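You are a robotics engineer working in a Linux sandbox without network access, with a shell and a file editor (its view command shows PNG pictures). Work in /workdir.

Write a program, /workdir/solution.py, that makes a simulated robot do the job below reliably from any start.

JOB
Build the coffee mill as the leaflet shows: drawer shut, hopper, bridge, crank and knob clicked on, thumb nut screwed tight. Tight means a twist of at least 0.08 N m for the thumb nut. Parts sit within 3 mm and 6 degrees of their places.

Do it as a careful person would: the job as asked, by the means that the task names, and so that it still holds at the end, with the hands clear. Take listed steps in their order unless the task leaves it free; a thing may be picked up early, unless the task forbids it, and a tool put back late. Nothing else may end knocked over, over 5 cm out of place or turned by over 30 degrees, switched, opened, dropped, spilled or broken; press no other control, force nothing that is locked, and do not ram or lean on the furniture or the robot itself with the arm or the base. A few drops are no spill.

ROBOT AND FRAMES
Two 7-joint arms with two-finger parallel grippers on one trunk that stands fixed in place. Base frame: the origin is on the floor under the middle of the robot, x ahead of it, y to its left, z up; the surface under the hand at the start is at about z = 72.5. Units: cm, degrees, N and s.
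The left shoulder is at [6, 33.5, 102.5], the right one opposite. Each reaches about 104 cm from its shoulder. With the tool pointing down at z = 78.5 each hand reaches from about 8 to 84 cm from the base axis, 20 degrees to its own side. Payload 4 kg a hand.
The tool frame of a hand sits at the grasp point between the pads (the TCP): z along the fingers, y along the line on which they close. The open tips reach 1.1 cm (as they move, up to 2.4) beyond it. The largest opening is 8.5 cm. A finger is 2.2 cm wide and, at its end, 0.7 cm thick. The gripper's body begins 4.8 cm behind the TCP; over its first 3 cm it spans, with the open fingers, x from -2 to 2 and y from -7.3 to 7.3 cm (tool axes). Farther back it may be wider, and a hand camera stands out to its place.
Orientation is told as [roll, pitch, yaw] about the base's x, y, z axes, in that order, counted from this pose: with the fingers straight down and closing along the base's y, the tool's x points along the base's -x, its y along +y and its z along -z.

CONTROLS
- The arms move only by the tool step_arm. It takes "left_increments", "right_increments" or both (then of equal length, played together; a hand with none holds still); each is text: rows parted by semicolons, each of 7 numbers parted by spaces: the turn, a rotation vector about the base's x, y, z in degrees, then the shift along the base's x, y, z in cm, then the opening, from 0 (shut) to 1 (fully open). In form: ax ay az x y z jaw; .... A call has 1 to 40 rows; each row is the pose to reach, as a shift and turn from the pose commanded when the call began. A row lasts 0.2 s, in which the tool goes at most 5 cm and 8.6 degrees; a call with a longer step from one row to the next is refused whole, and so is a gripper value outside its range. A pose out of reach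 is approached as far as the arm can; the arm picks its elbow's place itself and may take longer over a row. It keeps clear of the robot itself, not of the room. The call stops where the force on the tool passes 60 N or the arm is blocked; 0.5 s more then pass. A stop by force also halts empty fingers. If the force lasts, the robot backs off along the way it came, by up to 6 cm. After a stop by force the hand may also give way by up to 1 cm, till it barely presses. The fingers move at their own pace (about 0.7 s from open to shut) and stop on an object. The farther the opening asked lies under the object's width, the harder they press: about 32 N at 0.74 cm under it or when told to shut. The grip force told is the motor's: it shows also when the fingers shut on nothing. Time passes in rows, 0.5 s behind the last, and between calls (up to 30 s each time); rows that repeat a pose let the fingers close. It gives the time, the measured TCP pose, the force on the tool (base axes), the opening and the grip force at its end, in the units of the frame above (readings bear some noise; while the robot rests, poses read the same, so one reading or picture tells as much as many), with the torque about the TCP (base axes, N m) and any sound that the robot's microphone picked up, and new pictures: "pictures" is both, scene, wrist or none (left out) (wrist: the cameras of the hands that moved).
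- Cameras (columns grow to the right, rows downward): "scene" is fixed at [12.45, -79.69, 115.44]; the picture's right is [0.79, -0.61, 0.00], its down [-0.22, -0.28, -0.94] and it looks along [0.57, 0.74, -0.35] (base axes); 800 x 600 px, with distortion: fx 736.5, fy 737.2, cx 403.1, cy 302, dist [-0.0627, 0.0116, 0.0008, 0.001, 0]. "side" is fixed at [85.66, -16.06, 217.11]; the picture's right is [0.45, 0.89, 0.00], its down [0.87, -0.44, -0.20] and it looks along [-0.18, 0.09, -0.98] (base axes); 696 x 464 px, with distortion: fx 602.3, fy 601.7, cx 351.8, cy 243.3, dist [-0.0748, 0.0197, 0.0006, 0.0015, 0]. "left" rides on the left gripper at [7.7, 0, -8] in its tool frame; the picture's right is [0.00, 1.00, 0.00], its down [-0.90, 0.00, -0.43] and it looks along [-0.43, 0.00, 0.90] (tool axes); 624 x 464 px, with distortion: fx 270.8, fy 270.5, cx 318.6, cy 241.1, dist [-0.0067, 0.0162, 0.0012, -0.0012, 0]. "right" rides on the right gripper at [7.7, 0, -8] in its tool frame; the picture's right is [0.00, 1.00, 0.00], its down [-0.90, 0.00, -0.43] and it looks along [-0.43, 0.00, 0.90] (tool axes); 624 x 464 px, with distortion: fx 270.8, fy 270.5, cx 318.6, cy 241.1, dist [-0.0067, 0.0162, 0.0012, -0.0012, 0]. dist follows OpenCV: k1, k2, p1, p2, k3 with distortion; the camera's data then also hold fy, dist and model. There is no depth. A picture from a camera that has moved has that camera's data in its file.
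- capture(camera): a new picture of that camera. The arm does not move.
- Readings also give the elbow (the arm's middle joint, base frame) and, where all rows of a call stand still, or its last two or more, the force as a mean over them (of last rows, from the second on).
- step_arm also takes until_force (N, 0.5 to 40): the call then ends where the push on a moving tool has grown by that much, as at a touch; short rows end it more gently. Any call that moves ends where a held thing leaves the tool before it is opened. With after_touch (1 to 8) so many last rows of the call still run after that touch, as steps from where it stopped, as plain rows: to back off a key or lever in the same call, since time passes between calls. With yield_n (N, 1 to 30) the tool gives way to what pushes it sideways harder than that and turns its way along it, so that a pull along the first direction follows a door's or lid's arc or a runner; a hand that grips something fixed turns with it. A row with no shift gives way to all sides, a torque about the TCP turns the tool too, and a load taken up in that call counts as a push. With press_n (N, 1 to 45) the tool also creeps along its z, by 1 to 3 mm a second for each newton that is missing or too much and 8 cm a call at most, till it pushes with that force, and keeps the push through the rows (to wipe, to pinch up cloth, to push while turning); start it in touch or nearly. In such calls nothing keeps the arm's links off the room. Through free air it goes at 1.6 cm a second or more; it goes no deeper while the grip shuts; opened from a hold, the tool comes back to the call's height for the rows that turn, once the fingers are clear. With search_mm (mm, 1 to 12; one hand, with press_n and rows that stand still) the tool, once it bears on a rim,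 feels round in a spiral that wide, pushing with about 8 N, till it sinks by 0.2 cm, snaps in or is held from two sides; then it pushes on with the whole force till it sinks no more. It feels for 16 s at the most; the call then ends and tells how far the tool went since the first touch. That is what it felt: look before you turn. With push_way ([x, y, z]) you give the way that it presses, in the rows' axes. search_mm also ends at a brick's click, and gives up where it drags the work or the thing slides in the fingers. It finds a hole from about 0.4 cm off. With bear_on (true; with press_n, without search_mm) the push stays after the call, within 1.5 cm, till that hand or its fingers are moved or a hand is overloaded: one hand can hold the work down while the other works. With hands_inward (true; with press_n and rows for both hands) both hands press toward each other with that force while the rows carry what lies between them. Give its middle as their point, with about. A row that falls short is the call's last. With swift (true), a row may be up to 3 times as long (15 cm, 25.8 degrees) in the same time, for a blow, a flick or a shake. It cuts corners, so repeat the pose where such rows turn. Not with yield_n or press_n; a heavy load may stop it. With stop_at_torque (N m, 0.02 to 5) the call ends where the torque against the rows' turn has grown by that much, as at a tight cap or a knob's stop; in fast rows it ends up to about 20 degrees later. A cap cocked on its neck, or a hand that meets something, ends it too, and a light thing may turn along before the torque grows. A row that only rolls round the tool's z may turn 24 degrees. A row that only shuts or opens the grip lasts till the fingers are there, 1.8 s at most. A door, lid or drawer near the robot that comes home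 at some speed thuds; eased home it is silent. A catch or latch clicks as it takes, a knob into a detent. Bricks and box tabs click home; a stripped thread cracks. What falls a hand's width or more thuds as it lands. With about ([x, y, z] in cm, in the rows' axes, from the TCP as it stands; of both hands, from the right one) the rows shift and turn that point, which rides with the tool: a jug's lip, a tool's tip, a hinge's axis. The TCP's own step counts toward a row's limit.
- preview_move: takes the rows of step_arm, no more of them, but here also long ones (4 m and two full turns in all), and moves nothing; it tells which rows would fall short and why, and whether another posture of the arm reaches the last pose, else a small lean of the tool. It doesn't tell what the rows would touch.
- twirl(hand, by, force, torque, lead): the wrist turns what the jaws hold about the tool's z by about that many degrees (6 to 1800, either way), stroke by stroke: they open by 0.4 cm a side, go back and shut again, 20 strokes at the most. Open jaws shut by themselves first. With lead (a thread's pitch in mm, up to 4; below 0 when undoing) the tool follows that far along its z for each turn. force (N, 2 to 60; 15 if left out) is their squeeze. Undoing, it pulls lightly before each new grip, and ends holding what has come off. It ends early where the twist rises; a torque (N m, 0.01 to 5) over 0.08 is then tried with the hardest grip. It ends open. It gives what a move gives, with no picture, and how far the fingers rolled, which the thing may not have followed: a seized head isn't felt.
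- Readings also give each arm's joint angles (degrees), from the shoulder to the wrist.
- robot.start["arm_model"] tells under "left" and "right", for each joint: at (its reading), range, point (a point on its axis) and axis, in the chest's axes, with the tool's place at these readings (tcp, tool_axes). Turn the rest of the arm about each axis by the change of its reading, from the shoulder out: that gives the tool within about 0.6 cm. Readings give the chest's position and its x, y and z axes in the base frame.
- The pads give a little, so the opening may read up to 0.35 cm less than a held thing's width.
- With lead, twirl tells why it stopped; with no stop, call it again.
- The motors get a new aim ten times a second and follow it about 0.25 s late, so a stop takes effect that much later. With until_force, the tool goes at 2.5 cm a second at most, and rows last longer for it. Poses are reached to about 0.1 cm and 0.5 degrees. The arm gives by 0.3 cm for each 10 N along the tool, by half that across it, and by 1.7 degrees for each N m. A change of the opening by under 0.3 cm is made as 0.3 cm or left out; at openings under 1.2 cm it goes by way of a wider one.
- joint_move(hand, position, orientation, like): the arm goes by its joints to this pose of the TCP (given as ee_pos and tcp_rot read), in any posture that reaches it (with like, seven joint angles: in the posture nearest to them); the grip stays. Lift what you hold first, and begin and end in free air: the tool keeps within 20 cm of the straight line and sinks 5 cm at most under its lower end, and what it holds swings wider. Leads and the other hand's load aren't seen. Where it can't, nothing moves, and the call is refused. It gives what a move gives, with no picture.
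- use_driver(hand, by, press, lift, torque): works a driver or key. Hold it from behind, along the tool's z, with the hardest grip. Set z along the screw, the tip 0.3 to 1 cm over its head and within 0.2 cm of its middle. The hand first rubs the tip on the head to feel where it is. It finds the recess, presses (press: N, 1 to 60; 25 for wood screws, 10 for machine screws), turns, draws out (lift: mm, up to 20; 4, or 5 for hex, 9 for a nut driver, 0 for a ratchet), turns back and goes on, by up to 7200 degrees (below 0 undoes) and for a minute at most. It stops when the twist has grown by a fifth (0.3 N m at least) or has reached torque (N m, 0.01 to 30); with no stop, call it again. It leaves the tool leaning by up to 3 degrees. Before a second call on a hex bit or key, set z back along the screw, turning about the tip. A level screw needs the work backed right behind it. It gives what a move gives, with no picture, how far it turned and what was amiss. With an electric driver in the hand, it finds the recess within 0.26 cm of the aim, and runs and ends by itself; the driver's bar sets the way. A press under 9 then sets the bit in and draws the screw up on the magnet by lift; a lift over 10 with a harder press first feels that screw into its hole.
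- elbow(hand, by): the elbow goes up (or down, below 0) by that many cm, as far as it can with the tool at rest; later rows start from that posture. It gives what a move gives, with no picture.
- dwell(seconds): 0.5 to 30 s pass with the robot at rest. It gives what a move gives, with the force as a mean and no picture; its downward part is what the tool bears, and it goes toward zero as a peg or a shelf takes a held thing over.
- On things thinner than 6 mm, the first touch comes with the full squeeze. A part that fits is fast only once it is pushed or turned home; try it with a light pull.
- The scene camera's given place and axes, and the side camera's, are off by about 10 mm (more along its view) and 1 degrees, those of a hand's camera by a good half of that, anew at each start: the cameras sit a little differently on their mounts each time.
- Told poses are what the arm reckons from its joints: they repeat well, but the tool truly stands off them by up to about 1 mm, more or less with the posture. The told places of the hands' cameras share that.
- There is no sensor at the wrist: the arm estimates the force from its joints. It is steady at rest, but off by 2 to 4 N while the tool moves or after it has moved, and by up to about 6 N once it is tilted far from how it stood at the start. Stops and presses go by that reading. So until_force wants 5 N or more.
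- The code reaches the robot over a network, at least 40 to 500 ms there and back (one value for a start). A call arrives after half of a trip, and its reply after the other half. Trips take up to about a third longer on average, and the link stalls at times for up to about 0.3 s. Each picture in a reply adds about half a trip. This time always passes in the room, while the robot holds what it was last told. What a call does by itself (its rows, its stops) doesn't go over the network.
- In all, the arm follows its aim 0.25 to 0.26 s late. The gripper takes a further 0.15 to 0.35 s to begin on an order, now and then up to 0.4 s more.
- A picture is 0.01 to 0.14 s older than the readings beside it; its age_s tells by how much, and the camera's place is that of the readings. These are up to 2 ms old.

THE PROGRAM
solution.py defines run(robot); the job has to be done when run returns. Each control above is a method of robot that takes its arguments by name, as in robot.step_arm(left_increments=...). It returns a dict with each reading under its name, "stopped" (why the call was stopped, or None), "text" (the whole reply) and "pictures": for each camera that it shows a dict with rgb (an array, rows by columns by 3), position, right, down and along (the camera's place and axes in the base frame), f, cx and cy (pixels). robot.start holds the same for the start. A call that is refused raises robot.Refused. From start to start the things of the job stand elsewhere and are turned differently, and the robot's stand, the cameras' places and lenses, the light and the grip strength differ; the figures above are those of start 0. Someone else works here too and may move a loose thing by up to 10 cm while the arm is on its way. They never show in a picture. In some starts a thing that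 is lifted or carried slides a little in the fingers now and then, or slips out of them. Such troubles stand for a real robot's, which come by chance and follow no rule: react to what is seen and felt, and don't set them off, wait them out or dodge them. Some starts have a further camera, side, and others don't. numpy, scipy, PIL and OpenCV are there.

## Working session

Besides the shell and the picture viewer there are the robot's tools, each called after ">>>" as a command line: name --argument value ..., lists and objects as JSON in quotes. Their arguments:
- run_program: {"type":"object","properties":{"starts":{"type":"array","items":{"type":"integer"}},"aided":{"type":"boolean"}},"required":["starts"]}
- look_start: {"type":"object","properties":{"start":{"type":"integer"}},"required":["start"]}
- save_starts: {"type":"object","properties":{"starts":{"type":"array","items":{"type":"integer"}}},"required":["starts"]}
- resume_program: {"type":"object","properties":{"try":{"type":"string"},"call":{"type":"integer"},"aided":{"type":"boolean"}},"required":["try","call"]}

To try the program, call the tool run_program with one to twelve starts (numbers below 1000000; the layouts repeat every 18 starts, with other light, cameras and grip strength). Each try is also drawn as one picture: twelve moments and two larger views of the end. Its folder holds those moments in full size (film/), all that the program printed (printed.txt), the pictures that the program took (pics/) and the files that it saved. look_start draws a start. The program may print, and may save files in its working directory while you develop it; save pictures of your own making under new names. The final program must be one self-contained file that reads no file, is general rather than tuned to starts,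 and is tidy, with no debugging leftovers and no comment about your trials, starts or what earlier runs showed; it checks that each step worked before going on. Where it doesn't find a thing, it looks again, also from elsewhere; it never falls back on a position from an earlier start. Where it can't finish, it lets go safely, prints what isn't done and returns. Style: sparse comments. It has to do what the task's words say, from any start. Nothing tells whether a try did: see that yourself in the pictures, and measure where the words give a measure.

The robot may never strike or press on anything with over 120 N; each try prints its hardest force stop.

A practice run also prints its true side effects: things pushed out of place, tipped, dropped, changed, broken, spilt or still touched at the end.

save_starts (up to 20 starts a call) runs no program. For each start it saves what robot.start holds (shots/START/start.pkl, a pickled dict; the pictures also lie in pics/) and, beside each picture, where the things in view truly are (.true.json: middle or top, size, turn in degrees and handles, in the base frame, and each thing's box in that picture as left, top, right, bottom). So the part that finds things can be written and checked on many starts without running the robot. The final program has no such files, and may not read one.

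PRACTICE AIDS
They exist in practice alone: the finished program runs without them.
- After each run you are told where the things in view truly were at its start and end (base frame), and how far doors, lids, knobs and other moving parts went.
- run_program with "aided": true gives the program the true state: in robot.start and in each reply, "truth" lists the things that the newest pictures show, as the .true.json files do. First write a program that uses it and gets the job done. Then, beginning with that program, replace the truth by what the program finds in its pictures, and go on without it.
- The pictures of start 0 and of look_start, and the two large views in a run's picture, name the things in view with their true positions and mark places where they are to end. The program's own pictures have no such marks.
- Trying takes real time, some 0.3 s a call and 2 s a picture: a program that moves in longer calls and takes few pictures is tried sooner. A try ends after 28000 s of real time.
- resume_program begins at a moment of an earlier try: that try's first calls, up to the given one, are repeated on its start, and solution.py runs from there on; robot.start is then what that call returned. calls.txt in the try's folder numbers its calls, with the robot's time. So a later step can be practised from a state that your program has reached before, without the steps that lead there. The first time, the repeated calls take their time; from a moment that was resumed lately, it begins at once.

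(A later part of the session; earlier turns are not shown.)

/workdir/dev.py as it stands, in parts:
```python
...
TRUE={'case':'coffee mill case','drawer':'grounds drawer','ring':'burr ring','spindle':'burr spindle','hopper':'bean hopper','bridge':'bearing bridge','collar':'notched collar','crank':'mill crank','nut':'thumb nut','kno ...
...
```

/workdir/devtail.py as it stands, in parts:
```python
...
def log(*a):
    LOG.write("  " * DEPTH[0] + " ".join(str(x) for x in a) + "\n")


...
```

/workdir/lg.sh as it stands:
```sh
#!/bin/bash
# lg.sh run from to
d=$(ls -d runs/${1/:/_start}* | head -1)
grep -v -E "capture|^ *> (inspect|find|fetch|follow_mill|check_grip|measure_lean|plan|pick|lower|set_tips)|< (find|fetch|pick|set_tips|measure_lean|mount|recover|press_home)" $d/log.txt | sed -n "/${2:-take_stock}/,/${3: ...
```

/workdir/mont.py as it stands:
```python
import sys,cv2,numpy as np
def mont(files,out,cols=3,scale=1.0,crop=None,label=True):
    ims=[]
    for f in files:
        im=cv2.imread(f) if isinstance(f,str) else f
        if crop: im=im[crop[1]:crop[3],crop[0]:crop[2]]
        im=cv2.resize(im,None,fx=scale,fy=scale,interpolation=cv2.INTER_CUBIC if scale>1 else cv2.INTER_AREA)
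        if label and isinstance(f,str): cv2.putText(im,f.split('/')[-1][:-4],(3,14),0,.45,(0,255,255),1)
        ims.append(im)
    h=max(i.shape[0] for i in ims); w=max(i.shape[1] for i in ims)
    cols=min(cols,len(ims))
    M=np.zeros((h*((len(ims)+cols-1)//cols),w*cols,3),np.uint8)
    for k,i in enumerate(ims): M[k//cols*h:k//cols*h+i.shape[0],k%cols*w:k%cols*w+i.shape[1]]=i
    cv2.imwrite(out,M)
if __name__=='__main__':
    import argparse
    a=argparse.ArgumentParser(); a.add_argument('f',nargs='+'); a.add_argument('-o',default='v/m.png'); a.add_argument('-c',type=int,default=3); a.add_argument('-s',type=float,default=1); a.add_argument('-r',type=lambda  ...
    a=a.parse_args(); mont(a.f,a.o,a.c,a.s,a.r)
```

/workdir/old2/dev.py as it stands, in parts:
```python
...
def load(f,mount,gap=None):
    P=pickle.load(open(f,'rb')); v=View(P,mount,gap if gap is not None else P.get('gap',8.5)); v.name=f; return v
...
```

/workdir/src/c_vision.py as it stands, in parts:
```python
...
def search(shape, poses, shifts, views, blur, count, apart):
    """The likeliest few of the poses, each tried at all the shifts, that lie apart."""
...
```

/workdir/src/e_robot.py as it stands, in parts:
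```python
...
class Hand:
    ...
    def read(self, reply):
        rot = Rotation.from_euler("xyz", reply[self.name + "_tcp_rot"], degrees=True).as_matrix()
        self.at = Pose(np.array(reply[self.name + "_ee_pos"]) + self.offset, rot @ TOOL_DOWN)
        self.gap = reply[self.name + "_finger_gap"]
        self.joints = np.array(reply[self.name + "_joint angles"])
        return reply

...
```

View /workdir/v/m.png

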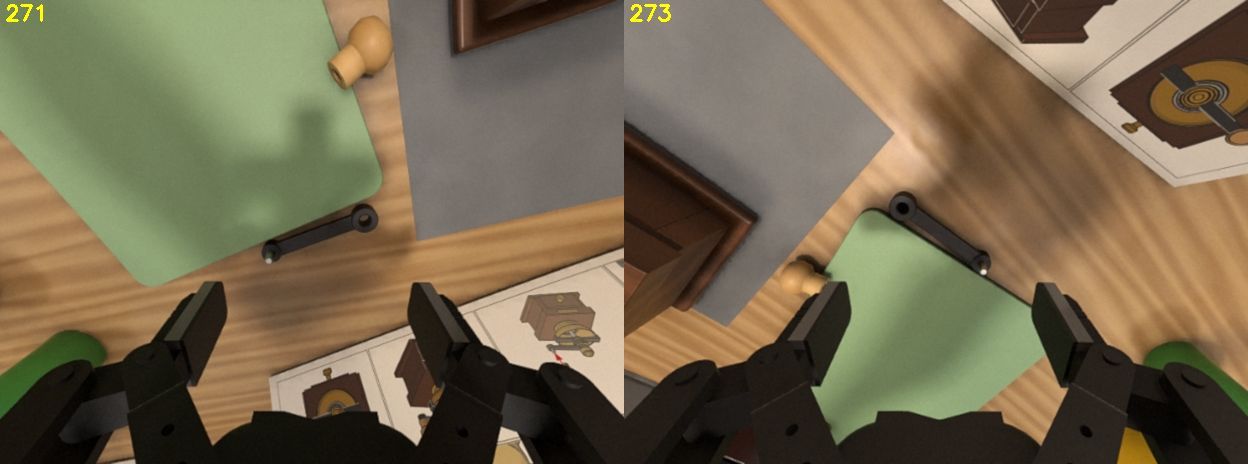

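```bash
cd /workdir; python sm.py 35:56 35:58 35:59 35:55 | cut -c1-200; grep -B4 "left the tool" runs/03[1-5]*/log.txt | grep -E "step_arm" | sed 's/runs.//; s/log.txt//; s/  */ /g; s/; the commanded pose is now the measured one//' | cut -c1-230 | tail -50
```

```text
== 035_start56
  #115 step_arm left 3  4.11  the left tool went since the first touch: [-0.98 0.01 0.0]
  122 < measure inf pose <61.87 3.00 78.20 y-88.6 t0.0> seat <62.07 2.93 78.70 y-89.5 t0.0> ERR [0.77 0.2 -0.5] tilt 0/0
  122 ! mount: the ring is not in its place
  163 CG spindle moved [-0.43 0.03 1.63] turned [-0.12 -12.17 -0.0] ERR [-0.2 -0.37 0.31] tilt 13/16 NOM [-0.35 -0.78 1.93] tilt 0/16
  #166 step_arm left 3  0.75  the left tool went since the first touch: [-0.13 -0.18 -0.05]
  166 lower False
  171 CG spindle moved [-0.43 -0.04 -0.05] turned [0.21 -6.84 0.06] ERR [-0.04 -0.07 0.38] tilt 7/6 NOM [-0.25 -0.45 0.42] tilt 0/6
  #174 step_arm left 3  0.75  the left tool went since the first touch: [0.01 0.1 -0.02]
  174 lower False
  204 CG hopper moved [-0.01 -0.06 0.27] turned [0.16 -0.01 -0.0] ERR [0.32 0.01 -0.19] tilt 0/3 NOM [0.33 0.04 0.08] tilt 0/3
  277 ! insert: the collar slipped out of the fingers
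  321 ! pick: the crank slipped out of the fingers
  337 ! fetch: the crank cannot be taken as it lies
  #497 step_arm right 8  t=1368.4  0.0 STOP stopped in row 1 (right hand): the held thing left the tool; the commanded pose is now the measured one hear
  497 ! insert: the knob slipped out of the fingers
  #519 step_arm right 16  t=1418.9  0.0 STOP stopped in row 15 (right hand): the held thing left the tool; the commanded pose is now the measured one he
  519 ! insert: the knob slipped out of the fingers
== 035_start58
  53 ! pick: the case has moved
  97 CG drawer moved [0.01 0.01 0.41] turned [0.21 -5.34 0.0] ERR [-0.12 0.02 -0.15] tilt 6/5 NOM [-0.12 0.04 0.26] tilt 0/5
  99 lower False
  108 ! insert: the drawer does not go in
  308 ! insert: the crank slipped out of the fingers
  329 ! put_down: the right hand found no free way
  348 ! put_down: the right hand found no free way
  439 ! fetch: the crank cannot be taken as it lies
  463 ! insert: the left hand found no free way
  473 ! follow_mill: the mill is not where it was
  #495 step_arm right 3  0.47 STOP stopped in row 3 (right hand): the arm was blocked (upper arm on something outside); the commanded pose is now the me
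  #497 step_arm right 3  0.47 STOP stopped in row 3 (right hand): the arm was blocked (upper arm on something outside); the commanded pose is now the me
  497 lower False
  569 ! screw_nut: the right hand found no free way
  591 ! screw_nut: the right hand found no free way
  613 ! screw_nut: the right hand found no free way
  635 ! screw_nut: the right hand found no free way
  653 ! screw_nut: the right hand found no free way
  675 ! screw_nut: the right hand found no free way
  697 ! screw_nut: the right hand found no free way
== 035_start59
  82 lower False
  95 ! mount: the drawer is not in its place
  112 ! check_grip: the drawer has shifted in the fingers
  113 ! put_down: the left hand found no free way
  146 lower False
  153 lower False
  160 lower False
  173 < measure inf pose <42.71 5.34 73.70 y-87.0 t0.0> seat <47.67 5.50 73.70 y-87.0 t0.0> ERR [-0.15 -0.09 0.18] tilt 0/4
  173 ! mount: the drawer is not in its place
  202 lower False
  209 lower False
  216 lower False
  223 lower False
  224 ! insert: the drawer does not go in
  326 CG hopper moved [-0.03 -0.02 0.23] turned [-0.19 -1.74 -0.17] ERR [0.12 -0.2 -0.3] tilt 2/1 NOM [0.1 -0.19 -0.07] tilt 0/1
  461 CG nut moved [0.0 -0.04 0.15] turned [-0.0 -1.4 -0.0] ERR [0.08 -0.29 -0.17] tilt 1/3 NOM [0.11 -0.27 -0.02] tilt 0/3
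== 035_start55
  77 ! pick: the drawer has moved
  106 lower False
  119 ! mount: the drawer is not in its place
  185 ! pick: the drawer has moved
  245 ! pick: the drawer has moved
  305 ! pick: the drawer has moved
  365 ! pick: the drawer has moved
  393 ! pick: the drawer has moved
033_start27/- #160 step_arm left 1 t=344.5 [69.64, 8.64, 82.88] [-0.2, -0.2, 31.6] F [-1.7, -0.3, -0.1] gap 1.01 
033_start27/- #161 step_arm left 3 t=345.7 [69.61, 8.61, 84.88] [-0.2, -0.2, 31.6] F [-1.3, 0.5, -1.8] gap 1.01 
033_start27/: #162 step_arm left 7 t=347.2 [62.39, 3.79, 90.07] [0.0, -0.2, 50.9] F [-0.8, 0.3, 0.1] gap 0.0 STOP stopped in row 5 (left hand): the held thing left the tool stopped in row 5 (left hand): the held thing left the too
035_start54/- #176 step_arm right 5 t=423.0 [56.23, -8.8, 87.54] [-0.2, -0.1, -84.6] F [-0.1, 1.1, 2.2] gap 7.92 
035_start54/- #177 step_arm right 2 [('until_force', 8)] t=424.3 [56.26, -8.86, 86.59] [-0.2, -0.1, -84.6] F [1.1, 1.3, 0.4] gap 7.92 
035_start54/- #178 step_arm right 7 [('press_n', 18)] t=427.4 [56.42, -8.8, 86.01] [0.2, -0.1, -84.5] F [-2.2, -1.1, 14.1] gap 7.8 heard: snap
035_start54/: #179 step_arm right 1 t=428.7 [56.26, -8.88, 86.49] [0.3, 0.0, -84.5] F [-0.4, 0.2, 0.0] gap 7.92 STOP stopped in row 1 (right hand): the held thing left the tool stopped in row 1 (right hand): the held thing left th
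035_start56/- #220 step_arm right 7 [('press_n', 28)] t=534.5 [61.34, 3.0, 85.9] [0.2, 0.8, -110.4] F [-4.8, -6.9, 30.5] gap 8.07 heard: snap
035_start56/- #221 step_arm right 2 t=536.3 [61.29, 3.01, 85.95] [0.4, 0.5, -110.5] F [-1.9, -3.4, 13.8] gap 8.04 
035_start56/: #222 step_arm right 1 t=537.6 [61.18, 2.89, 86.43] [0.1, 0.0, -110.4] F [-0.2, 0.0, -1.1] gap 7.65 STOP stopped in row 1 (right hand): the held thing left the tool stopped in row 1 (right hand): the held thing left t
035_start56/- #275 step_arm right 1 t=653.3 [55.38, -19.23, 75.83] [-0.2, -0.3, -17.8] F [0.7, -0.3, -0.7] gap 2.97 
035_start56/- #276 step_arm right 2 t=654.6 [55.37, -19.25, 76.8] [-0.2, -0.3, -17.8] F [-0.3, -1.3, -1.8] gap 2.97 
035_start56/: #277 step_arm right 10 t=655.5 [55.52, -18.85, 77.41] [-0.2, -0.4, -19.4] F [0.8, -1.3, -1.5] gap 0.0 STOP stopped in row 1 (right hand): the held thing left the tool stopped in row 1 (right hand): the held thing lef
035_start56/- #317 step_arm right 10 t=739.8 [47.83, -6.27, 80.16] [-1.6, -5.5, -83.0] F [0.0, -0.7, -1.0] gap 3.69 
035_start56/- #319 step_arm right 7 [('until_force', 8)] t=743.6 [47.79, -6.67, 75.17] [-1.6, -5.5, -82.9] F [-0.5, -0.4, 0.2] gap 3.69 
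035_start56/- #320 step_arm right 1 t=745.2 [47.8, -6.67, 75.2] [-1.6, -5.6, -82.9] F [-0.2, -0.5, 0.1] gap 1.92 
035_start56/: #321 step_arm right 5 t=747.1 [47.85, -6.65, 78.21] [-1.4, -5.4, -83.0] F [1.0, 0.3, -1.5] gap 0.0 STOP stopped in row 5 (right hand): the held thing left the tool stopped in row 5 (right hand): the held thing left t
035_start56/- #495 step_arm right 3 t=1362.4 [71.4, -27.52, 77.69] [6.7, 0.0, 74.6] F [0.0, -0.6, -1.5] gap 2.67 
035_start56/- #496 step_arm right 21 t=1367.6 [63.58, -18.37, 89.47] [-50.5, 31.0, -149.3] F [1.3, 0.0, -4.2] gap 2.52 
035_start56/: #497 step_arm right 8 t=1368.4 [63.5, -18.34, 89.54] [-50.4, 32.6, -148.4] F [1.9, 0.2, -4.9] gap 0.0 STOP stopped in row 1 (right hand): the held thing left the tool heard: thud stopped in row 1 (right hand): the he
035_start56/- #517 step_arm right 1 t=1413.6 [52.44, -29.98, 76.18] [5.4, -3.3, -150.1] F [0.0, -1.7, -0.2] gap 2.67 
035_start56/- #518 step_arm right 2 t=1414.9 [52.49, -30.07, 77.22] [5.4, -3.3, -150.1] F [0.3, -0.8, -1.9] gap 2.67 
035_start56/: #519 step_arm right 16 t=1418.9 [61.23, -15.42, 92.96] [-4.5, 74.0, -74.4] F [1.8, 0.1, -5.5] gap 0.0 STOP stopped in row 15 (right hand): the held thing left the tool heard: thud stopped in row 15 (right hand): the 
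035_start57/- #110 step_arm left 1 t=296.5 [67.72, 13.34, 77.53] [0.4, 0.0, 13.3] F [0.6, 1.6, -0.5] gap 4.17 
035_start57/- #111 step_arm left 2 t=298.0 [67.75, 13.31, 78.54] [0.3, 0.1, 13.3] F [-0.3, 0.5, -1.0] gap 4.17 
035_start57/: #112 step_arm left 16 t=301.4 [53.61, 0.32, 90.63] [0.2, -0.2, 42.9] F [1.4, -0.2, -1.0] gap 3.09 STOP stopped in row 11 (left hand): the held thing left the tool heard: thud stopped in row 11 (left hand): the held t
035_start57/- #198 step_arm right 5 t=483.0 [55.7, -11.55, 87.47] [-0.3, 0.3, -42.8] F [1.1, -0.1, 1.5] gap 7.92 
035_start57/- #199 step_arm right 2 [('until_force', 8)] t=484.3 [55.76, -11.57, 86.47] [-0.3, 0.3, -42.8] F [0.6, 0.3, 2.0] gap 7.92 
035_start57/- #200 step_arm right 7 [('press_n', 18)] t=486.7 [55.86, -11.53, 86.15] [-0.1, -0.2, -42.8] F [-3.9, -2.0, 19.2] gap 7.8 
035_start57/: #201 step_arm right 7 [('press_n', 28)] t=489.2 [56.37, -10.97, 85.98] [1.3, -0.1, -42.7] F [0.0, -0.9, 1.3] gap 7.92 STOP stopped in row 7 (right hand): the held thing left the tool heard: snap stopped in row 7 (rig
035_start58/- #226 step_arm right 2 [('until_force', 8)] t=478.5 [58.47, -10.08, 86.54] [0.0, -0.1, -48.2] F [0.2, 0.0, 0.0] gap 7.92 
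035_start58/- #227 step_arm right 7 [('press_n', 18)] t=481.2 [58.66, -9.98, 86.16] [0.4, -0.1, -48.1] F [-1.9, -1.3, 16.9] gap 7.81 
035_start58/- #228 step_arm right 7 [('press_n', 28)] t=483.8 [58.7, -9.93, 86.13] [0.0, -0.3, -48.1] F [-8.7, -4.1, 33.8] gap 7.6 heard: snap
035_start58/: #229 step_arm right 2 t=485.5 [58.8, -9.83, 86.04] [1.7, -0.3, -48.0] F [-0.9, 0.5, 1.5] gap 7.49 STOP stopped in row 2 (right hand): the held thing left the tool stopped in row 2 (right hand): the held thing left th
035_start58/- #306 step_arm right 1 t=635.3 [58.87, -40.32, 76.09] [1.4, 6.1, -27.0] F [-0.1, -0.6, -0.1] gap 1.87 
035_start58/- #307 step_arm right 3 t=636.7 [58.83, -40.37, 77.6] [1.4, 6.0, -27.0] F [-0.7, -0.4, -3.3] gap 1.3 
035_start58/: #308 step_arm right 12 t=637.4 [58.82, -40.19, 77.67] [1.4, 6.0, -27.5] F [-0.4, -1.1, -3.0] gap 0.0 STOP stopped in row 1 (right hand): the held thing left the tool stopped in row 1 (right hand): the held thing left
035_start59/- #340 step_arm right 2 [('until_force', 8)] t=653.7 [49.02, 5.87, 86.39] [-0.1, 0.3, -80.9] F [-1.8, -1.5, 1.6] gap 7.9 
035_start59/- #341 step_arm right 7 [('press_n', 18)] t=655.8 [49.07, 5.99, 86.18] [0.1, 0.4, -80.9] F [-3.5, -2.8, 18.5] gap 7.84 
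035_start59/- #342 step_arm right 7 [('press_n', 28)] t=658.4 [49.29, 6.07, 85.53] [0.3, 0.3, -81.1] F [-1.5, -4.5, 26.3] gap 8.71 heard: snap
035_start59/: #343 step_arm right 1 t=660.3 [49.17, 6.06, 86.17] [0.3, 0.4, -81.1] F [-0.6, -0.9, 3.0] gap 7.56 STOP stopped in row 1 (right hand): the held thing left the tool stopped in row 1 (right hand): the held thing left th
035_start59/- #377 step_arm left 6 [('until_force', 8)] t=727.8 [48.91, 5.79, 89.07] [0.0, -0.1, 93.7] F [0.4, -0.1, 0.0] gap 1.52 
035_start59/- #378 step_arm left 7 [('press_n', 18)] t=729.9 [49.01, 5.78, 88.6] [-0.3, 0.0, 93.7] F [-3.6, 3.6, 17.8] gap 1.55 
035_start59/- #379 step_arm left 7 [('press_n', 28)] t=731.9 [48.91, 5.75, 88.52] [-0.4, 0.0, 93.7] F [-8.2, 6.2, 28.0] gap 1.24 heard: snap
035_start59/: #380 step_arm left 3 t=733.1 [48.93, 5.75, 90.98] [-0.5, -0.1, 93.7] F [0.1, -0.6, -0.2] gap 1.52 STOP stopped in row 3 (left hand): the held thing left the tool stopped in row 3 (left hand): the held thing left the 
```

```bash
cd /workdir; ./lg.sh 035:58 "STATE crank" "#500" 170 | head -190
```

```text
STATE crank at call 297
> mount crank
 #298 right 9 [62.87 -41.34 83.75] [0.1 -0.1 -135.1] F [-0.9 0.0 0.7] gap 8.5 
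 #300 right 17 [61.37 -41.66 83.84] [0.1 0.0 -15.0] F [0.3 -0.7 -1.1] gap 8.5 
 best_fit <58.77 -40.04 73.37 y-27.3 t6.1> 0.71
 < inspect [<58.77 -40.04 73.37 y-27.3 t6.1> 0.71] pose <58.91 -40.00 73.07 y-27.2 t5.7>
 < plan [right crank H1.92 <0.00 0.00 2.61 y0.0 t180.0> <58.67 -10.05 87.30 y-91.0 t0.0>] pose <58.77 -40.04 73.37 y-27.3 t6.1>
 #302 right 1 [61.37 -41.65 83.85] [0.1 0.0 -15.1] F [0.4 -0.8 -1.1] gap 3.74 
 #303 right 3 [59.28 -40.6 80.9] [1.4 6.1 -27.1] F [-0.1 -0.5 -0.3] gap 3.74 
 #305 right 7 [('uf' 8)] [58.86 -40.33 75.98] [1.4 6.1 -27.0] F [-0.2 0.2 0.2] gap 3.74 
 #306 right 1 [58.87 -40.32 76.09] [1.4 6.1 -27.0] F [-0.1 -0.6 -0.1] gap 1.87 
 #307 right 3 [58.83 -40.37 77.6] [1.4 6.0 -27.0] F [-0.7 -0.4 -3.3] gap 1.3 
 > insert right crank 0.00
 #308 right 12 [58.82 -40.19 77.67] [1.4 6.0 -27.5] F [-0.4 -1.1 -3.0] gap 0.0 STOP stopped in row 1 (right hand): the held thing left the tool; the commanded pose is now
 ! insert: the crank slipped out of the fingers
 ! fetch: the crank slipped out of the fingers
! mount: the crank slipped out of the fingers
> recover
> mount crank
 #309 right 1 [58.82 -40.21 77.68] [1.4 6.0 -27.5] F [-0.5 -1.1 -3.4] gap 8.53 
 #310 right 10 [52.98 -8.53 97.53] [0.0 -0.1 -15.2] F [-1.0 -2.0 -1.0] gap 8.53 
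 #312 right 16 [63.16 -5.73 97.41] [0.0 0.0 -134.8] F [-1.0 -0.9 -1.8] gap 8.53 
 < follow_mill 0.03 case <58.67 -9.97 72.50 y-91.0 t0.0>
 #314 right 10 [63.88 -42.39 95.14] [-0.2 12.2 165.2] F [-0.2 0.2 -1.9] gap 8.53 
 #316 right 13 [63.68 -35.45 94.28] [0.0 0.0 -105.1] F [-0.5 -2.1 -0.3] gap 8.53 
 #318 right 13 [60.24 -41.35 95.18] [0.2 11.9 -15.0] F [0.0 -0.6 -0.9] gap 8.53 
 #320 right 4 [61.14 -41.55 84.05] [-0.3 0.4 -14.9] F [-0.3 -0.1 0.5] gap 8.53 
 #322 right 17 [62.56 -41.13 84.17] [0.0 0.0 -134.7] F [-0.1 -0.3 -1.0] gap 8.53 
 best_fit <58.60 -39.94 73.38 y-26.8 t5.9> 0.70
 best_fit <58.60 -39.94 73.38 y-26.8 t5.9> 0.70
 best_fit <65.19 -43.32 72.51 y152.5 t6.7> 0.47
 best_fit <58.75 -39.69 73.67 y-34.3 t102.7> 0.34
 best_fit <65.08 -43.85 73.28 y154.1 t76.2> 0.31
 best_fit <58.21 -40.69 73.43 y-22.1 t77.5> 0.34
 best_fit <65.44 -42.76 73.58 y171.4 t104.2> 0.30
 best_fit <58.71 -40.01 74.54 y138.8 t173.6> 0.73
 best_fit <65.39 -43.20 73.78 y109.3 t165.5> 0.49
 < inspect [<58.71 -40.01 74.54 y138.8 t173.6> 0.73]
 < plan pose <58.71 -40.01 74.54 y138.8 t173.6>
 < plan pose <58.71 -40.01 74.54 y138.8 t173.6>
 < plan [right crank H1.92 <-1.25 0.00 -1.47 y180.0 t30.0> <51.89 -36.64 80.61 y-30.0 t60.0>] pose <58.71 -40.01 74.54 y138.8 t173.6>
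 #324 right 1 [62.55 -41.13 84.17] [0.0 0.0 -134.6] F [-0.2 -0.3 -0.9] gap 3.67 
 #325 right 15 [55.8 -38.81 80.71] [1.1 -23.9 -27.3] F [-0.9 -1.5 -0.4] gap 3.67 
 #327 right 7 [('uf' 8)] [57.64 -39.66 76.15] [1.1 -23.4 -27.3] F [-1.1 -0.7 0.1] gap 3.67 
 #328 right 1 [57.64 -39.66 76.14] [1.1 -23.4 -27.3] F [-1.7 -0.5 0.0] gap 1.87 
 #329 right 4 [57.57 -39.72 78.68] [1.1 -23.4 -27.3] F [-0.7 -1.0 -1.6] gap 1.87 
 > put_down right <51.89 -36.64 80.61 y-30.0 t60.0>
 ! put_down: the right hand found no free way
 ! fetch: the right hand found no free way
! mount: the right hand found no free way
> recover
 > put_down right <58.71 -40.01 74.54 y138.8 t173.6>
 #330 right 2 [57.57 -39.71 78.64] [1.1 -23.3 -27.3] F [-0.6 -1.0 -1.6] gap 1.87 
 #331 right 9 [('uf' 7)] [57.51 -39.66 76.13] [1.0 -23.4 -27.3] F [-1.5 -1.2 0.4] gap 1.87 
 #332 right 1 [57.51 -39.66 76.12] [1.0 -23.4 -27.3] F [-1.0 -0.7 -0.8] gap 3.13 
 #333 right 2 [56.86 -39.34 77.96] [1.0 -23.4 -27.3] F [-0.1 0.5 -2.2] gap 3.13 
 < put_down
> mount crank
 #334 right 1 [56.82 -39.3 77.94] [1.0 -23.4 -27.3] F [-0.8 0.5 -1.1] gap 8.53 
 #335 right 10 [52.9 -8.54 97.43] [0.0 0.0 -14.8] F [-1.2 -0.2 -1.5] gap 8.53 
 #337 right 17 [63.15 -5.69 97.49] [0.0 0.0 -134.9] F [-1.8 -0.7 -0.4] gap 8.53 
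 < follow_mill 0.02 case <58.68 -9.96 72.50 y-90.9 t0.0>
 #339 right 10 [62.35 -41.15 83.01] [-0.2 0.1 -135.2] F [0.3 -0.8 -1.1] gap 8.53 
 #341 right 17 [60.87 -41.56 82.9] [0.1 -0.1 -14.8] F [-0.4 0.0 -1.0] gap 8.53 
 best_fit <58.60 -40.03 74.55 y145.3 t173.5> 0.72
 < inspect [<58.60 -40.03 74.55 y145.3 t173.5> 0.72] pose <58.59 -40.02 74.51 y137.3 t173.3>
 < plan pose <58.60 -40.03 74.55 y145.3 t173.5>
 < plan pose <58.60 -40.03 74.55 y145.3 t173.5>
 < plan [right crank H1.92 <-1.25 0.00 -1.47 y180.0 t30.0> <51.89 -36.64 80.61 y-30.0 t60.0>] pose <58.60 -40.03 74.55 y145.3 t173.5>
 #343 right 1 [60.88 -41.55 82.91] [0.1 -0.1 -14.9] F [-0.6 -0.1 -0.9] gap 3.74 
 #344 right 5 [55.74 -38.8 80.83] [0.5 -23.5 -27.0] F [-1.0 -0.4 -0.7] gap 3.74 
 #346 right 7 [('uf' 8)] [57.48 -39.69 76.15] [0.4 -23.4 -26.5] F [-0.9 -0.7 -0.9] gap 3.74 
 #347 right 1 [57.54 -39.75 76.17] [0.4 -23.4 -26.5] F [-0.9 -0.9 -0.5] gap 1.87 
 #348 right 4 [57.47 -39.67 78.64] [0.4 -23.3 -26.5] F [-1.9 -0.7 -2.6] gap 1.87 
 > put_down right <51.89 -36.64 80.61 y-30.0 t60.0>
 ! put_down: the right hand found no free way
 ! fetch: the right hand found no free way
! mount: the right hand found no free way
> recover
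 > put_down right <58.60 -40.03 74.55 y145.3 t173.5>
 #349 right 2 [57.47 -39.66 78.64] [0.4 -23.3 -26.5] F [-1.9 -0.7 -2.6] gap 1.87 
 #350 right 9 [('uf' 7)] [57.54 -39.68 76.17] [0.4 -23.4 -26.4] F [-1.0 0.0 0.3] gap 1.87 
 #351 right 1 [57.52 -39.68 76.12] [0.5 -23.4 -26.5] F [-0.7 -0.4 -0.5] gap 3.13 
 #352 right 2 [56.74 -39.38 77.94] [0.4 -23.4 -26.4] F [-0.5 -0.3 -1.1] gap 3.13 
 < put_down
> mount crank
 #353 right 1 [56.76 -39.37 77.9] [0.5 -23.4 -26.5] F [-0.6 -0.3 -1.0] gap 8.5 
 #354 right 10 [52.96 -8.5 97.46] [0.0 -0.2 -14.9] F [-0.5 -0.9 -1.0] gap 8.5 
 #356 right 16 [63.19 -5.76 97.48] [0.0 0.1 -134.6] F [-1.8 -1.3 0.7] gap 8.5 
 < follow_mill 0.03 case <58.67 -9.98 72.50 y-91.0 t0.0>
 #358 right 10 [62.38 -41.2 83.0] [-0.1 0.4 -135.0] F [-0.6 0.1 -0.5] gap 8.5 
 #360 right 17 [60.94 -41.52 83.05] [0.1 -0.3 -14.9] F [-1.3 -0.1 -1.9] gap 8.5 
 best_fit <58.59 -40.02 74.55 y135.7 t173.4> 0.73
 < inspect [<58.59 -40.02 74.55 y135.7 t173.4> 0.73] pose <58.62 -40.03 74.54 y147.4 t173.4>
 < plan pose <58.59 -40.02 74.55 y135.7 t173.4>
 < plan pose <58.59 -40.02 74.55 y135.7 t173.4>
 < plan [right crank H1.92 <-1.25 0.00 -1.47 y180.0 t30.0> <52.92 -40.51 80.61 y60.0 t60.0>] pose <58.59 -40.02 74.55 y135.7 t173.4>
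 #362 right 1 [60.95 -41.52 83.06] [0.1 -0.3 -15.0] F [-1.2 -0.2 -1.9] gap 3.67 
 #363 right 5 [55.55 -38.87 80.8] [1.0 -23.5 -26.8] F [0.3 -0.1 -0.6] gap 3.67 
 #365 right 7 [('uf' 8)] [57.51 -39.66 76.12] [1.0 -23.5 -26.7] F [-1.3 0.7 0.3] gap 3.67 
 #366 right 1 [57.49 -39.67 76.14] [1.0 -23.5 -26.2] F [-1.1 0.7 0.3] gap 1.91 
 #367 right 4 [57.47 -39.7 78.63] [1.0 -23.4 -26.2] F [-0.2 -1.1 -3.3] gap 1.91 
 > put_down right <52.92 -40.51 80.61 y60.0 t60.0>
 #368 right 21 [51.89 -42.31 81.89] [163.8 89.7 43.6] F [-1.2 1.9 -2.0] gap 1.91 
 #369 right 1 [51.85 -42.27 81.93] [144.8 89.8 24.7] F [-1.1 1.6 -2.5] gap 1.91 
 #370 right 4 [('uf' 7)] [51.87 -42.36 81.09] [162.2 89.4 42.0] F [-1.6 0.9 2.9] gap 1.91 
 #371 right 1 [51.87 -42.35 81.08] [164.3 89.3 44.1] F [-1.3 1.8 -0.8] gap 3.13 
 #372 right 2 [50.85 -44.03 80.91] [134.2 89.9 14.0] F [-1.5 3.7 -2.4] gap 3.13 
 < put_down
 #373 right 1 [50.84 -44.01 80.91] [131.0 89.9 10.8] F [-1.6 3.6 -2.4] gap 8.53 
 #374 right 18 [52.57 -37.72 95.17] [0.0 12.1 -15.0] F [-0.2 -0.3 -0.4] gap 8.53 
 #376 right 13 [55.94 -32.01 94.25] [0.1 0.2 -104.7] F [-0.6 -0.8 -1.2] gap 8.53 
 #378 right 13 [56.11 -38.66 95.15] [-0.2 12.1 165.0] F [-0.8 0.2 0.0] gap 8.53 
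 #380 right 9 [52.9 -41.49 83.84] [0.2 0.1 -134.8] F [-0.2 0.7 0.3] gap 8.53 
 #382 right 16 [51.47 -41.87 83.87] [-0.2 -0.4 -14.9] F [0.0 -1.0 0.7] gap 8.53 
 best_fit <50.63 -45.40 74.45 y-66.7 t170.9> 0.80
 best_fit <50.64 -45.23 73.27 y62.3 t9.3> 0.72
 best_fit <54.30 -38.67 74.05 y-119.9 t5.1> 0.46
 best_fit <55.06 -38.93 74.42 y-124.5 t81.0> 0.34
 best_fit <50.42 -45.16 73.51 y71.5 t98.2> 0.36
 best_fit <53.90 -38.62 74.58 y-108.5 t98.7> 0.31
 best_fit <51.07 -45.48 73.38 y58.8 t45.0> 0.40
 best_fit <50.63 -45.40 74.45 y-66.7 t170.9> 0.80
 best_fit <54.12 -38.87 75.45 y100.1 t172.1> 0.49
 < inspect [<50.63 -45.40 74.45 y-66.7 t170.9> 0.80]
 < plan pose <50.63 -45.40 74.45 y-66.7 t170.9>
 < plan pose <50.63 -45.40 74.45 y-66.7 t170.9>
 < plan [right crank H1.92 <-1.25 0.00 -1.47 y180.0 t30.0> <52.34 -40.94 80.61 y90.0 t60.0>] pose <50.63 -45.40 74.45 y-66.7 t170.9>
 #384 right 1 [51.48 -41.87 83.88] [-0.2 -0.4 -15.0] F [0.1 -0.9 0.4] gap 3.74 
 #385 right 21 [49.87 -46.48 81.37] [-20.8 8.6 177.8] F [-0.7 1.7 -0.9] gap 3.74 
 #386 right 16 [48.77 -49.76 79.64] [4.8 -37.9 59.4] F [-0.3 0.2 -0.9] gap 3.74 
 #388 right 7 [('uf' 8)] [49.93 -46.81 75.73] [5.5 -38.0 59.1] F [0.2 -0.5 -0.9] gap 3.74 
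 #389 right 1 [49.93 -46.85 75.74] [5.4 -38.0 59.1] F [0.4 -0.5 -0.5] gap 1.87 
 #390 right 3 [49.92 -46.83 77.27] [5.4 -38.1 59.2] F [0.0 0.0 -2.2] gap 1.87 
 > put_down right <52.34 -40.94 80.61 y90.0 t60.0>
 #391 right 21 [51.67 -43.92 81.76] [-73.1 43.6 -172.2] F [-0.5 1.6 -3.1] gap 1.87 
 #392 right 7 [52.18 -42.99 82.43] [-38.0 90.0 -128.6] F [-0.1 2.3 -2.8] gap 1.87 
 #393 right 6 [('uf' 7)] [52.19 -43.02 81.04] [-68.7 90.0 -159.2] F [-1.1 0.8 0.2] gap 1.87 
 #394 right 1 [52.17 -43.03 80.93] [-127.5 90.0 142.0] F [-1.6 1.5 -2.3] gap 3.13 
 #395 right 2 [52.21 -44.95 80.95] [-133.9 90.0 135.6] F [-0.8 2.9 -2.5] gap 3.13 
 < put_down
 #396 right 1 [52.19 -44.97 80.94] [-128.2 90.0 141.3] F [-1.0 2.7 -2.5] gap 8.53 
 #397 right 15 [50.43 -37.8 95.18] [0.2 12.0 -15.0] F [-0.7 -0.3 -1.6] gap 8.53 
 #399 right 13 [53.94 -31.99 94.25] [0.0 0.2 -104.9] F [-0.4 -0.6 -1.4] gap 8.53 
 #401 right 13 [54.03 -38.75 95.09] [0.1 12.0 165.1] F [-1.1 0.7 -0.8] gap 8.53 
 #403 right 9 [52.86 -41.32 83.43] [-0.1 -0.1 -134.9] F [-0.1 0.9 -0.8] gap 8.53 
 #405 right 17 [51.4 -41.67 83.33] [-0.1 -0.1 -15.1] F [-0.5 -2.2 -0.7] gap 8.53 
 best_fit <52.25 -45.53 74.54 y-120.8 t179.3> 0.78
 best_fit <52.25 -45.54 73.36 y89.4 t0.4> 0.75
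 best_fit <52.33 -38.05 73.30 y-90.7 t0.6> 0.47
 best_fit <51.93 -45.55 73.69 y89.6 t97.9> 0.38
 best_fit <53.09 -37.92 73.66 y-91.4 t80.3> 0.34
 best_fit <53.10 -45.56 73.51 y89.4 t81.8> 0.37
 best_fit <51.87 -38.12 73.94 y-90.8 t98.2> 0.33
 best_fit <52.25 -45.53 74.54 y-127.6 t179.3> 0.78
 best_fit <52.35 -38.05 74.47 y-51.0 t178.4> 0.51
 < inspect [<52.25 -45.53 74.54 y-127.6 t179.3> 0.78]
 < plan pose <52.25 -45.53 74.54 y-127.6 t179.3>
 < plan pose <52.25 -45.53 74.54 y-127.6 t179.3>
 < plan [right crank H1.92 <-1.35 0.00 -0.65 y180.0 t45.0> <50.62 -41.09 79.25 y60.0 t45.0>] pose <52.25 -45.53 74.54 y-127.6 t179.3>
 #407 right 1 [51.41 -41.69 83.35] [-0.1 -0.1 -15.1] F [-0.5 -2.1 -0.7] gap 3.71 
 #408 right 21 [51.8 -47.28 80.44] [-28.0 1.3 -177.8] F [-0.5 1.3 -1.0] gap 3.71 
 #409 right 13 [52.09 -50.54 78.78] [0.0 -44.6 89.5] F [-2.0 2.1 -2.1] gap 3.71 
 #411 right 7 [('uf' 8)] [52.11 -46.99 75.21] [0.2 -44.1 89.3] F [-2.2 0.6 -1.6] gap 3.71 
 #412 right 1 [52.12 -47.0 75.22] [0.3 -44.2 89.3] F [-2.2 0.1 -1.5] gap 1.87 
 #413 right 4 [52.14 -46.97 77.73] [0.2 -44.1 89.3] F [-0.2 0.1 -4.3] gap 1.87 
 > put_down right <50.62 -41.09 79.25 y60.0 t45.0>
 #414 right 21 [49.89 -42.64 82.58] [-75.8 81.9 165.0] F [-2.4 2.2 -2.4] gap 1.87 
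 #415 right 3 [49.73 -42.36 80.72] [-157.7 89.9 82.4] F [-0.3 1.2 -2.4] gap 1.87 
 #416 right 4 [('uf' 7)] [49.78 -42.52 80.08] [178.0 89.6 58.1] F [-0.9 1.3 -0.8] gap 1.87 STOP stopped in row 4 (right hand): the force on the tool changed by as much as
 #417 right 1 [49.84 -42.41 80.08] [-120.0 90.0 120.0] F [-0.8 2.3 -2.7] gap 3.13 
 #418 right 2 [48.54 -44.58 80.03] [-143.2 90.0 96.7] F [-0.5 2.9 -3.5] gap 3.13 
 < put_down
 #419 right 1 [48.56 -44.56 80.03] [-124.0 90.0 115.9] F [-0.4 2.8 -3.6] gap 8.53 
 #420 right 18 [50.41 -37.72 95.16] [0.1 12.0 -14.9] F [-1.1 -0.5 -2.0] gap 8.53 
 #422 right 13 [53.92 -32.0 94.23] [0.2 -0.2 -105.3] F [-0.6 -2.9 -1.8] gap 8.53 
 #424 right 13 [54.01 -38.69 95.17] [-0.2 11.9 165.2] F [-1.0 0.9 -0.3] gap 8.53 
 #426 right 9 [51.37 -40.24 83.94] [-0.1 0.0 -134.8] F [-0.8 0.3 0.2] gap 8.53 
 #428 right 16 [49.88 -40.54 83.91] [0.0 0.0 -14.9] F [1.2 -0.7 -0.9] gap 8.53 
 best_fit <48.91 -44.04 74.59 y-145.6 t172.7> 0.81
 best_fit <49.01 -43.94 73.42 y59.9 t7.6> 0.73
 best_fit <52.73 -37.54 74.26 y-120.6 t5.7> 0.47
 best_fit <53.62 -37.68 74.45 y-125.6 t78.4> 0.32
 best_fit <48.71 -43.81 73.77 y68.3 t101.7> 0.35
 best_fit <52.33 -37.13 75.06 y-128.7 t96.8> 0.31
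 best_fit <49.42 -44.20 73.50 y56.8 t49.2> 0.38
 best_fit <48.91 -44.04 74.59 y-145.5 t172.7> 0.81
 best_fit <52.65 -37.65 75.49 y67.5 t173.3> 0.52
 < inspect [<48.91 -44.04 74.59 y-145.6 t172.7> 0.81]
 < plan pose <48.91 -44.04 74.59 y-145.6 t172.7>
```

```bash
cd /workdir; cat > an_drawer.py <<'EOF'
from dev import *
import re
for d in sorted(glob.glob('/workdir/runs/03[1-9]_start*')+glob.glob('/workdir/runs/0[4-9]*_start*')):
    if len(sys.argv)>1 and d.split('/')[-1][:3]<sys.argv[1]: continue
    try: L=open(d+'/log.txt').read().split('\n')
    except: continue
    last=None
    for i,l in enumerate(L):
        m=re.search(r'#(\d+) capture',l)
        if m: last=int(m.group(1))
        if '> lower' in l and 'drawer' in l:
            T={t['name']:t for t in pickle.load(open(f'{d}/p{last:03d}.pkl','rb'))['truth']}
            c,dr=T.get(TRUE['case']),T.get(TRUE['drawer'])
            j=next(k for k in range(i,len(L)) if '< lower' in L[k])
            s=L[j-1]; pos=re.findall(r'\[([-\d., ]+)\]',s[s.index('t='):]); p0=re.findall(r'\[([-\d., ]+)\]',L[i+1][L[i+1].index('t='):])
            if c and dr:
                cy=c['turn']; dv=np.array(dr['centre'])-c['centre']
                print(d[-11:],last,l.split()[-3:],L[j].split()[2],'rel',dv,'turn',c['turn'],dr['turn'],'tilt',dr['tilt'],'rot',pos[1],'went',np.round(np.array(eval(pos[0]))-eval(p0[0]),2),'F',pos[2])
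print(c,dr)
EOF
python an_drawer.py
```

```text
Traceback (most recent call last):
  File "/workdir/an_drawer.py", line 17, in <module>
    cy=c['turn']; dv=np.array(dr['centre'])-c['centre']
       ~^^^^^^^^
KeyError: 'turn'
```

```bash
cd /workdir; python - <<'EOF'
import pickle
d=pickle.load(open('runs/035_start59/p006.pkl','rb'))
for t in d['truth']: print(t)
d=pickle.load(open('runs/035_start59/p016.pkl','rb'))
for t in d['truth']: print(t)
EOF
```

```text
{'name': 'coffee mill case', 'centre': [56.8, 5.4, 76.6], 'size': [13.2, 12.6, 8.2], 'yaw': 89.0, 'tilt': 0, 'foot_top_z': [72.5, 80.7]}
{'name': 'grounds drawer', 'centre': [40.0, 29.8, 75.5], 'size': [8.8, 12.2, 4.4], 'yaw': -69.0, 'tilt': 0, 'foot_top_z': [73.3, 77.7]}
{'name': 'burr ring', 'centre': [55.9, 32.2, 74.8], 'size': [4.2, 4.2, 3.0], 'yaw': -162.0, 'tilt': 0, 'foot_top_z': [73.3, 76.3]}
{'name': 'burr spindle', 'centre': [63.8, 27.8, 79.1], 'size': [2.7, 2.7, 11.1], 'yaw': -93.0, 'tilt': 0, 'foot_top_z': [73.5, 84.6]}
{'name': 'notched collar', 'centre': [54.5, -28.6, 73.7], 'size': [3.0, 2.9, 0.8], 'yaw': 159.0, 'tilt': 0, 'foot_top_z': [73.3, 74.1]}
{'name': 'bean hopper', 'centre': [60.0, -10.4, 75.2], 'size': [9.0, 9.0, 4.0], 'yaw': -168.0, 'tilt': 15, 'foot_top_z': [71.8, 78.5]}
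{'name': 'bearing bridge', 'centre': [63.3, 20.3, 73.5], 'size': [10.0, 2.1, 2.1], 'yaw': -179.0, 'tilt': 0, 'foot_top_z': [72.5, 74.6]}
{'name': 'mill crank', 'centre': [43.1, -9.4, 74.1], 'size': [9.6, 1.9, 2.2], 'yaw': 140.0, 'tilt': 6, 'foot_top_z': [72.5, 75.7]}
{'name': 'thumb nut', 'centre': [63.7, -32.3, 74.2], 'size': [2.5, 2.5, 1.8], 'yaw': 175.0, 'tilt': 0, 'foot_top_z': [73.3, 75.1]}
{'name': 'crank knob', 'centre': [41.4, -29.1, 74.5], 'size': [2.8, 2.8, 3.5], 'yaw': -138.0, 'tilt': 78, 'foot_top_z': [72.3, 76.6]}
{'name': 'cream prep board', 'centre': [54.0, 33.8, 73.4], 'size': [22.0, 30.0, 1.8], 'yaw': -93.0, 'tilt': 0, 'foot_top_z': [72.5, 74.3]}
{'name': 'yellow beaker', 'centre': [63.5, -45.0, 76.9], 'size': [6.0, 5.8, 8.8], 'yaw': -90.0, 'tilt': 0, 'foot_top_z': [72.5, 81.3]}
{'name': 'green prep board', 'centre': [51.2, -21.9, 72.9], 'size': [22.0, 30.0, 0.8], 'yaw': -92.0, 'tilt': 0, 'foot_top_z': [72.5, 73.3]}
{'name': 'yellow beaker lid', 'centre': [62.5, -55.5, 73.5], 'size': [6.0, 6.0, 2.1], 'yaw': -90.0, 'tilt': 0, 'foot_top_z': [72.5, 74.6]}
{'name': 'coffee mill case', 'centre': [56.8, 5.4, 76.6], 'size': [13.2, 12.6, 8.2], 'yaw': 89.0, 'tilt': 0, 'foot_top_z': [72.5, 80.7]}
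{'name': 'grounds drawer', 'centre': [40.0, 29.8, 75.5], 'size': [8.8, 12.2, 4.4], 'yaw': -69.0, 'tilt': 0, 'foot_top_z': [73.3, 77.7]}
{'name': 'burr ring', 'centre': [55.9, 32.2, 74.8], 'size': [4.2, 4.2, 3.0], 'yaw': -162.0, 'tilt': 0, 'foot_top_z': [73.3, 76.3]}
{'name': 'burr spindle', 'centre': [63.8, 27.8, 79.1], 'size': [2.7, 2.7, 11.1], 'yaw': -93.0, 'tilt': 0, 'foot_top_z': [73.5, 84.6]}
{'name': 'notched collar', 'centre': [54.5, -28.6, 73.7], 'size': [3.0, 2.9, 0.8], 'yaw': 159.0, 'tilt': 0, 'foot_top_z': [73.3, 74.1]}
{'name': 'bean hopper', 'centre': [60.0, -10.4, 75.2], 'size': [9.0, 9.0, 4.0], 'yaw': -168.0, 'tilt': 15, 'foot_top_z': [71.8, 78.5]}
{'name': 'bearing bridge', 'centre': [63.3, 20.3, 73.5], 'size': [10.0, 2.1, 2.1], 'yaw': -179.0, 'tilt': 0, 'foot_top_z': [72.5, 74.6]}
{'name': 'mill crank', 'centre': [43.1, -9.4, 74.1], 'size': [9.6, 1.9, 2.2], 'yaw': 140.0, 'tilt': 6, 'foot_top_z': [72.5, 75.7]}
{'name': 'thumb nut', 'centre': [63.7, -32.3, 74.2], 'size': [2.5, 2.5, 1.8], 'yaw': 175.0, 'tilt': 0, 'foot_top_z': [73.3, 75.1]}
{'name': 'crank knob', 'centre': [41.4, -29.1, 74.5], 'size': [2.8, 2.8, 3.5], 'yaw': -138.0, 'tilt': 78, 'foot_top_z': [72.3, 76.6]}
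{'name': 'yellow beaker', 'centre': [63.5, -45.0, 76.9], 'size': [6.0, 5.8, 8.8], 'yaw': -90.0, 'tilt': 0, 'foot_top_z': [72.5, 81.3]}
{'name': 'green beaker', 'centre': [73.0, -40.5, 76.9], 'size': [6.0, 5.8, 8.8], 'yaw': -90.0, 'tilt': 0, 'foot_top_z': [72.5, 81.3]}
{'name': 'green prep board', 'centre': [51.2, -21.9, 72.9], 'size': [22.0, 30.0, 0.8], 'yaw': -92.0, 'tilt': 0, 'foot_top_z': [72.5, 73.3]}
{'name': 'yellow beaker lid', 'centre': [62.5, -55.5, 73.5], 'size': [6.0, 6.0, 2.1], 'yaw': -90.0, 'tilt': 0, 'foot_top_z': [72.5, 74.6]}
{'name': 'purple beaker', 'centre': [82.5, -45.0, 76.9], 'size': [6.0, 5.8, 8.8], 'yaw': -90.0, 'tilt': 0, 'foot_top_z': [72.5, 81.3]}
{'name': 'cream prep board', 'centre': [54.0, 33.8, 73.4], 'size': [22.0, 30.0, 1.8], 'yaw': -93.0, 'tilt': 0, 'foot_top_z': [72.5, 74.3]}
```

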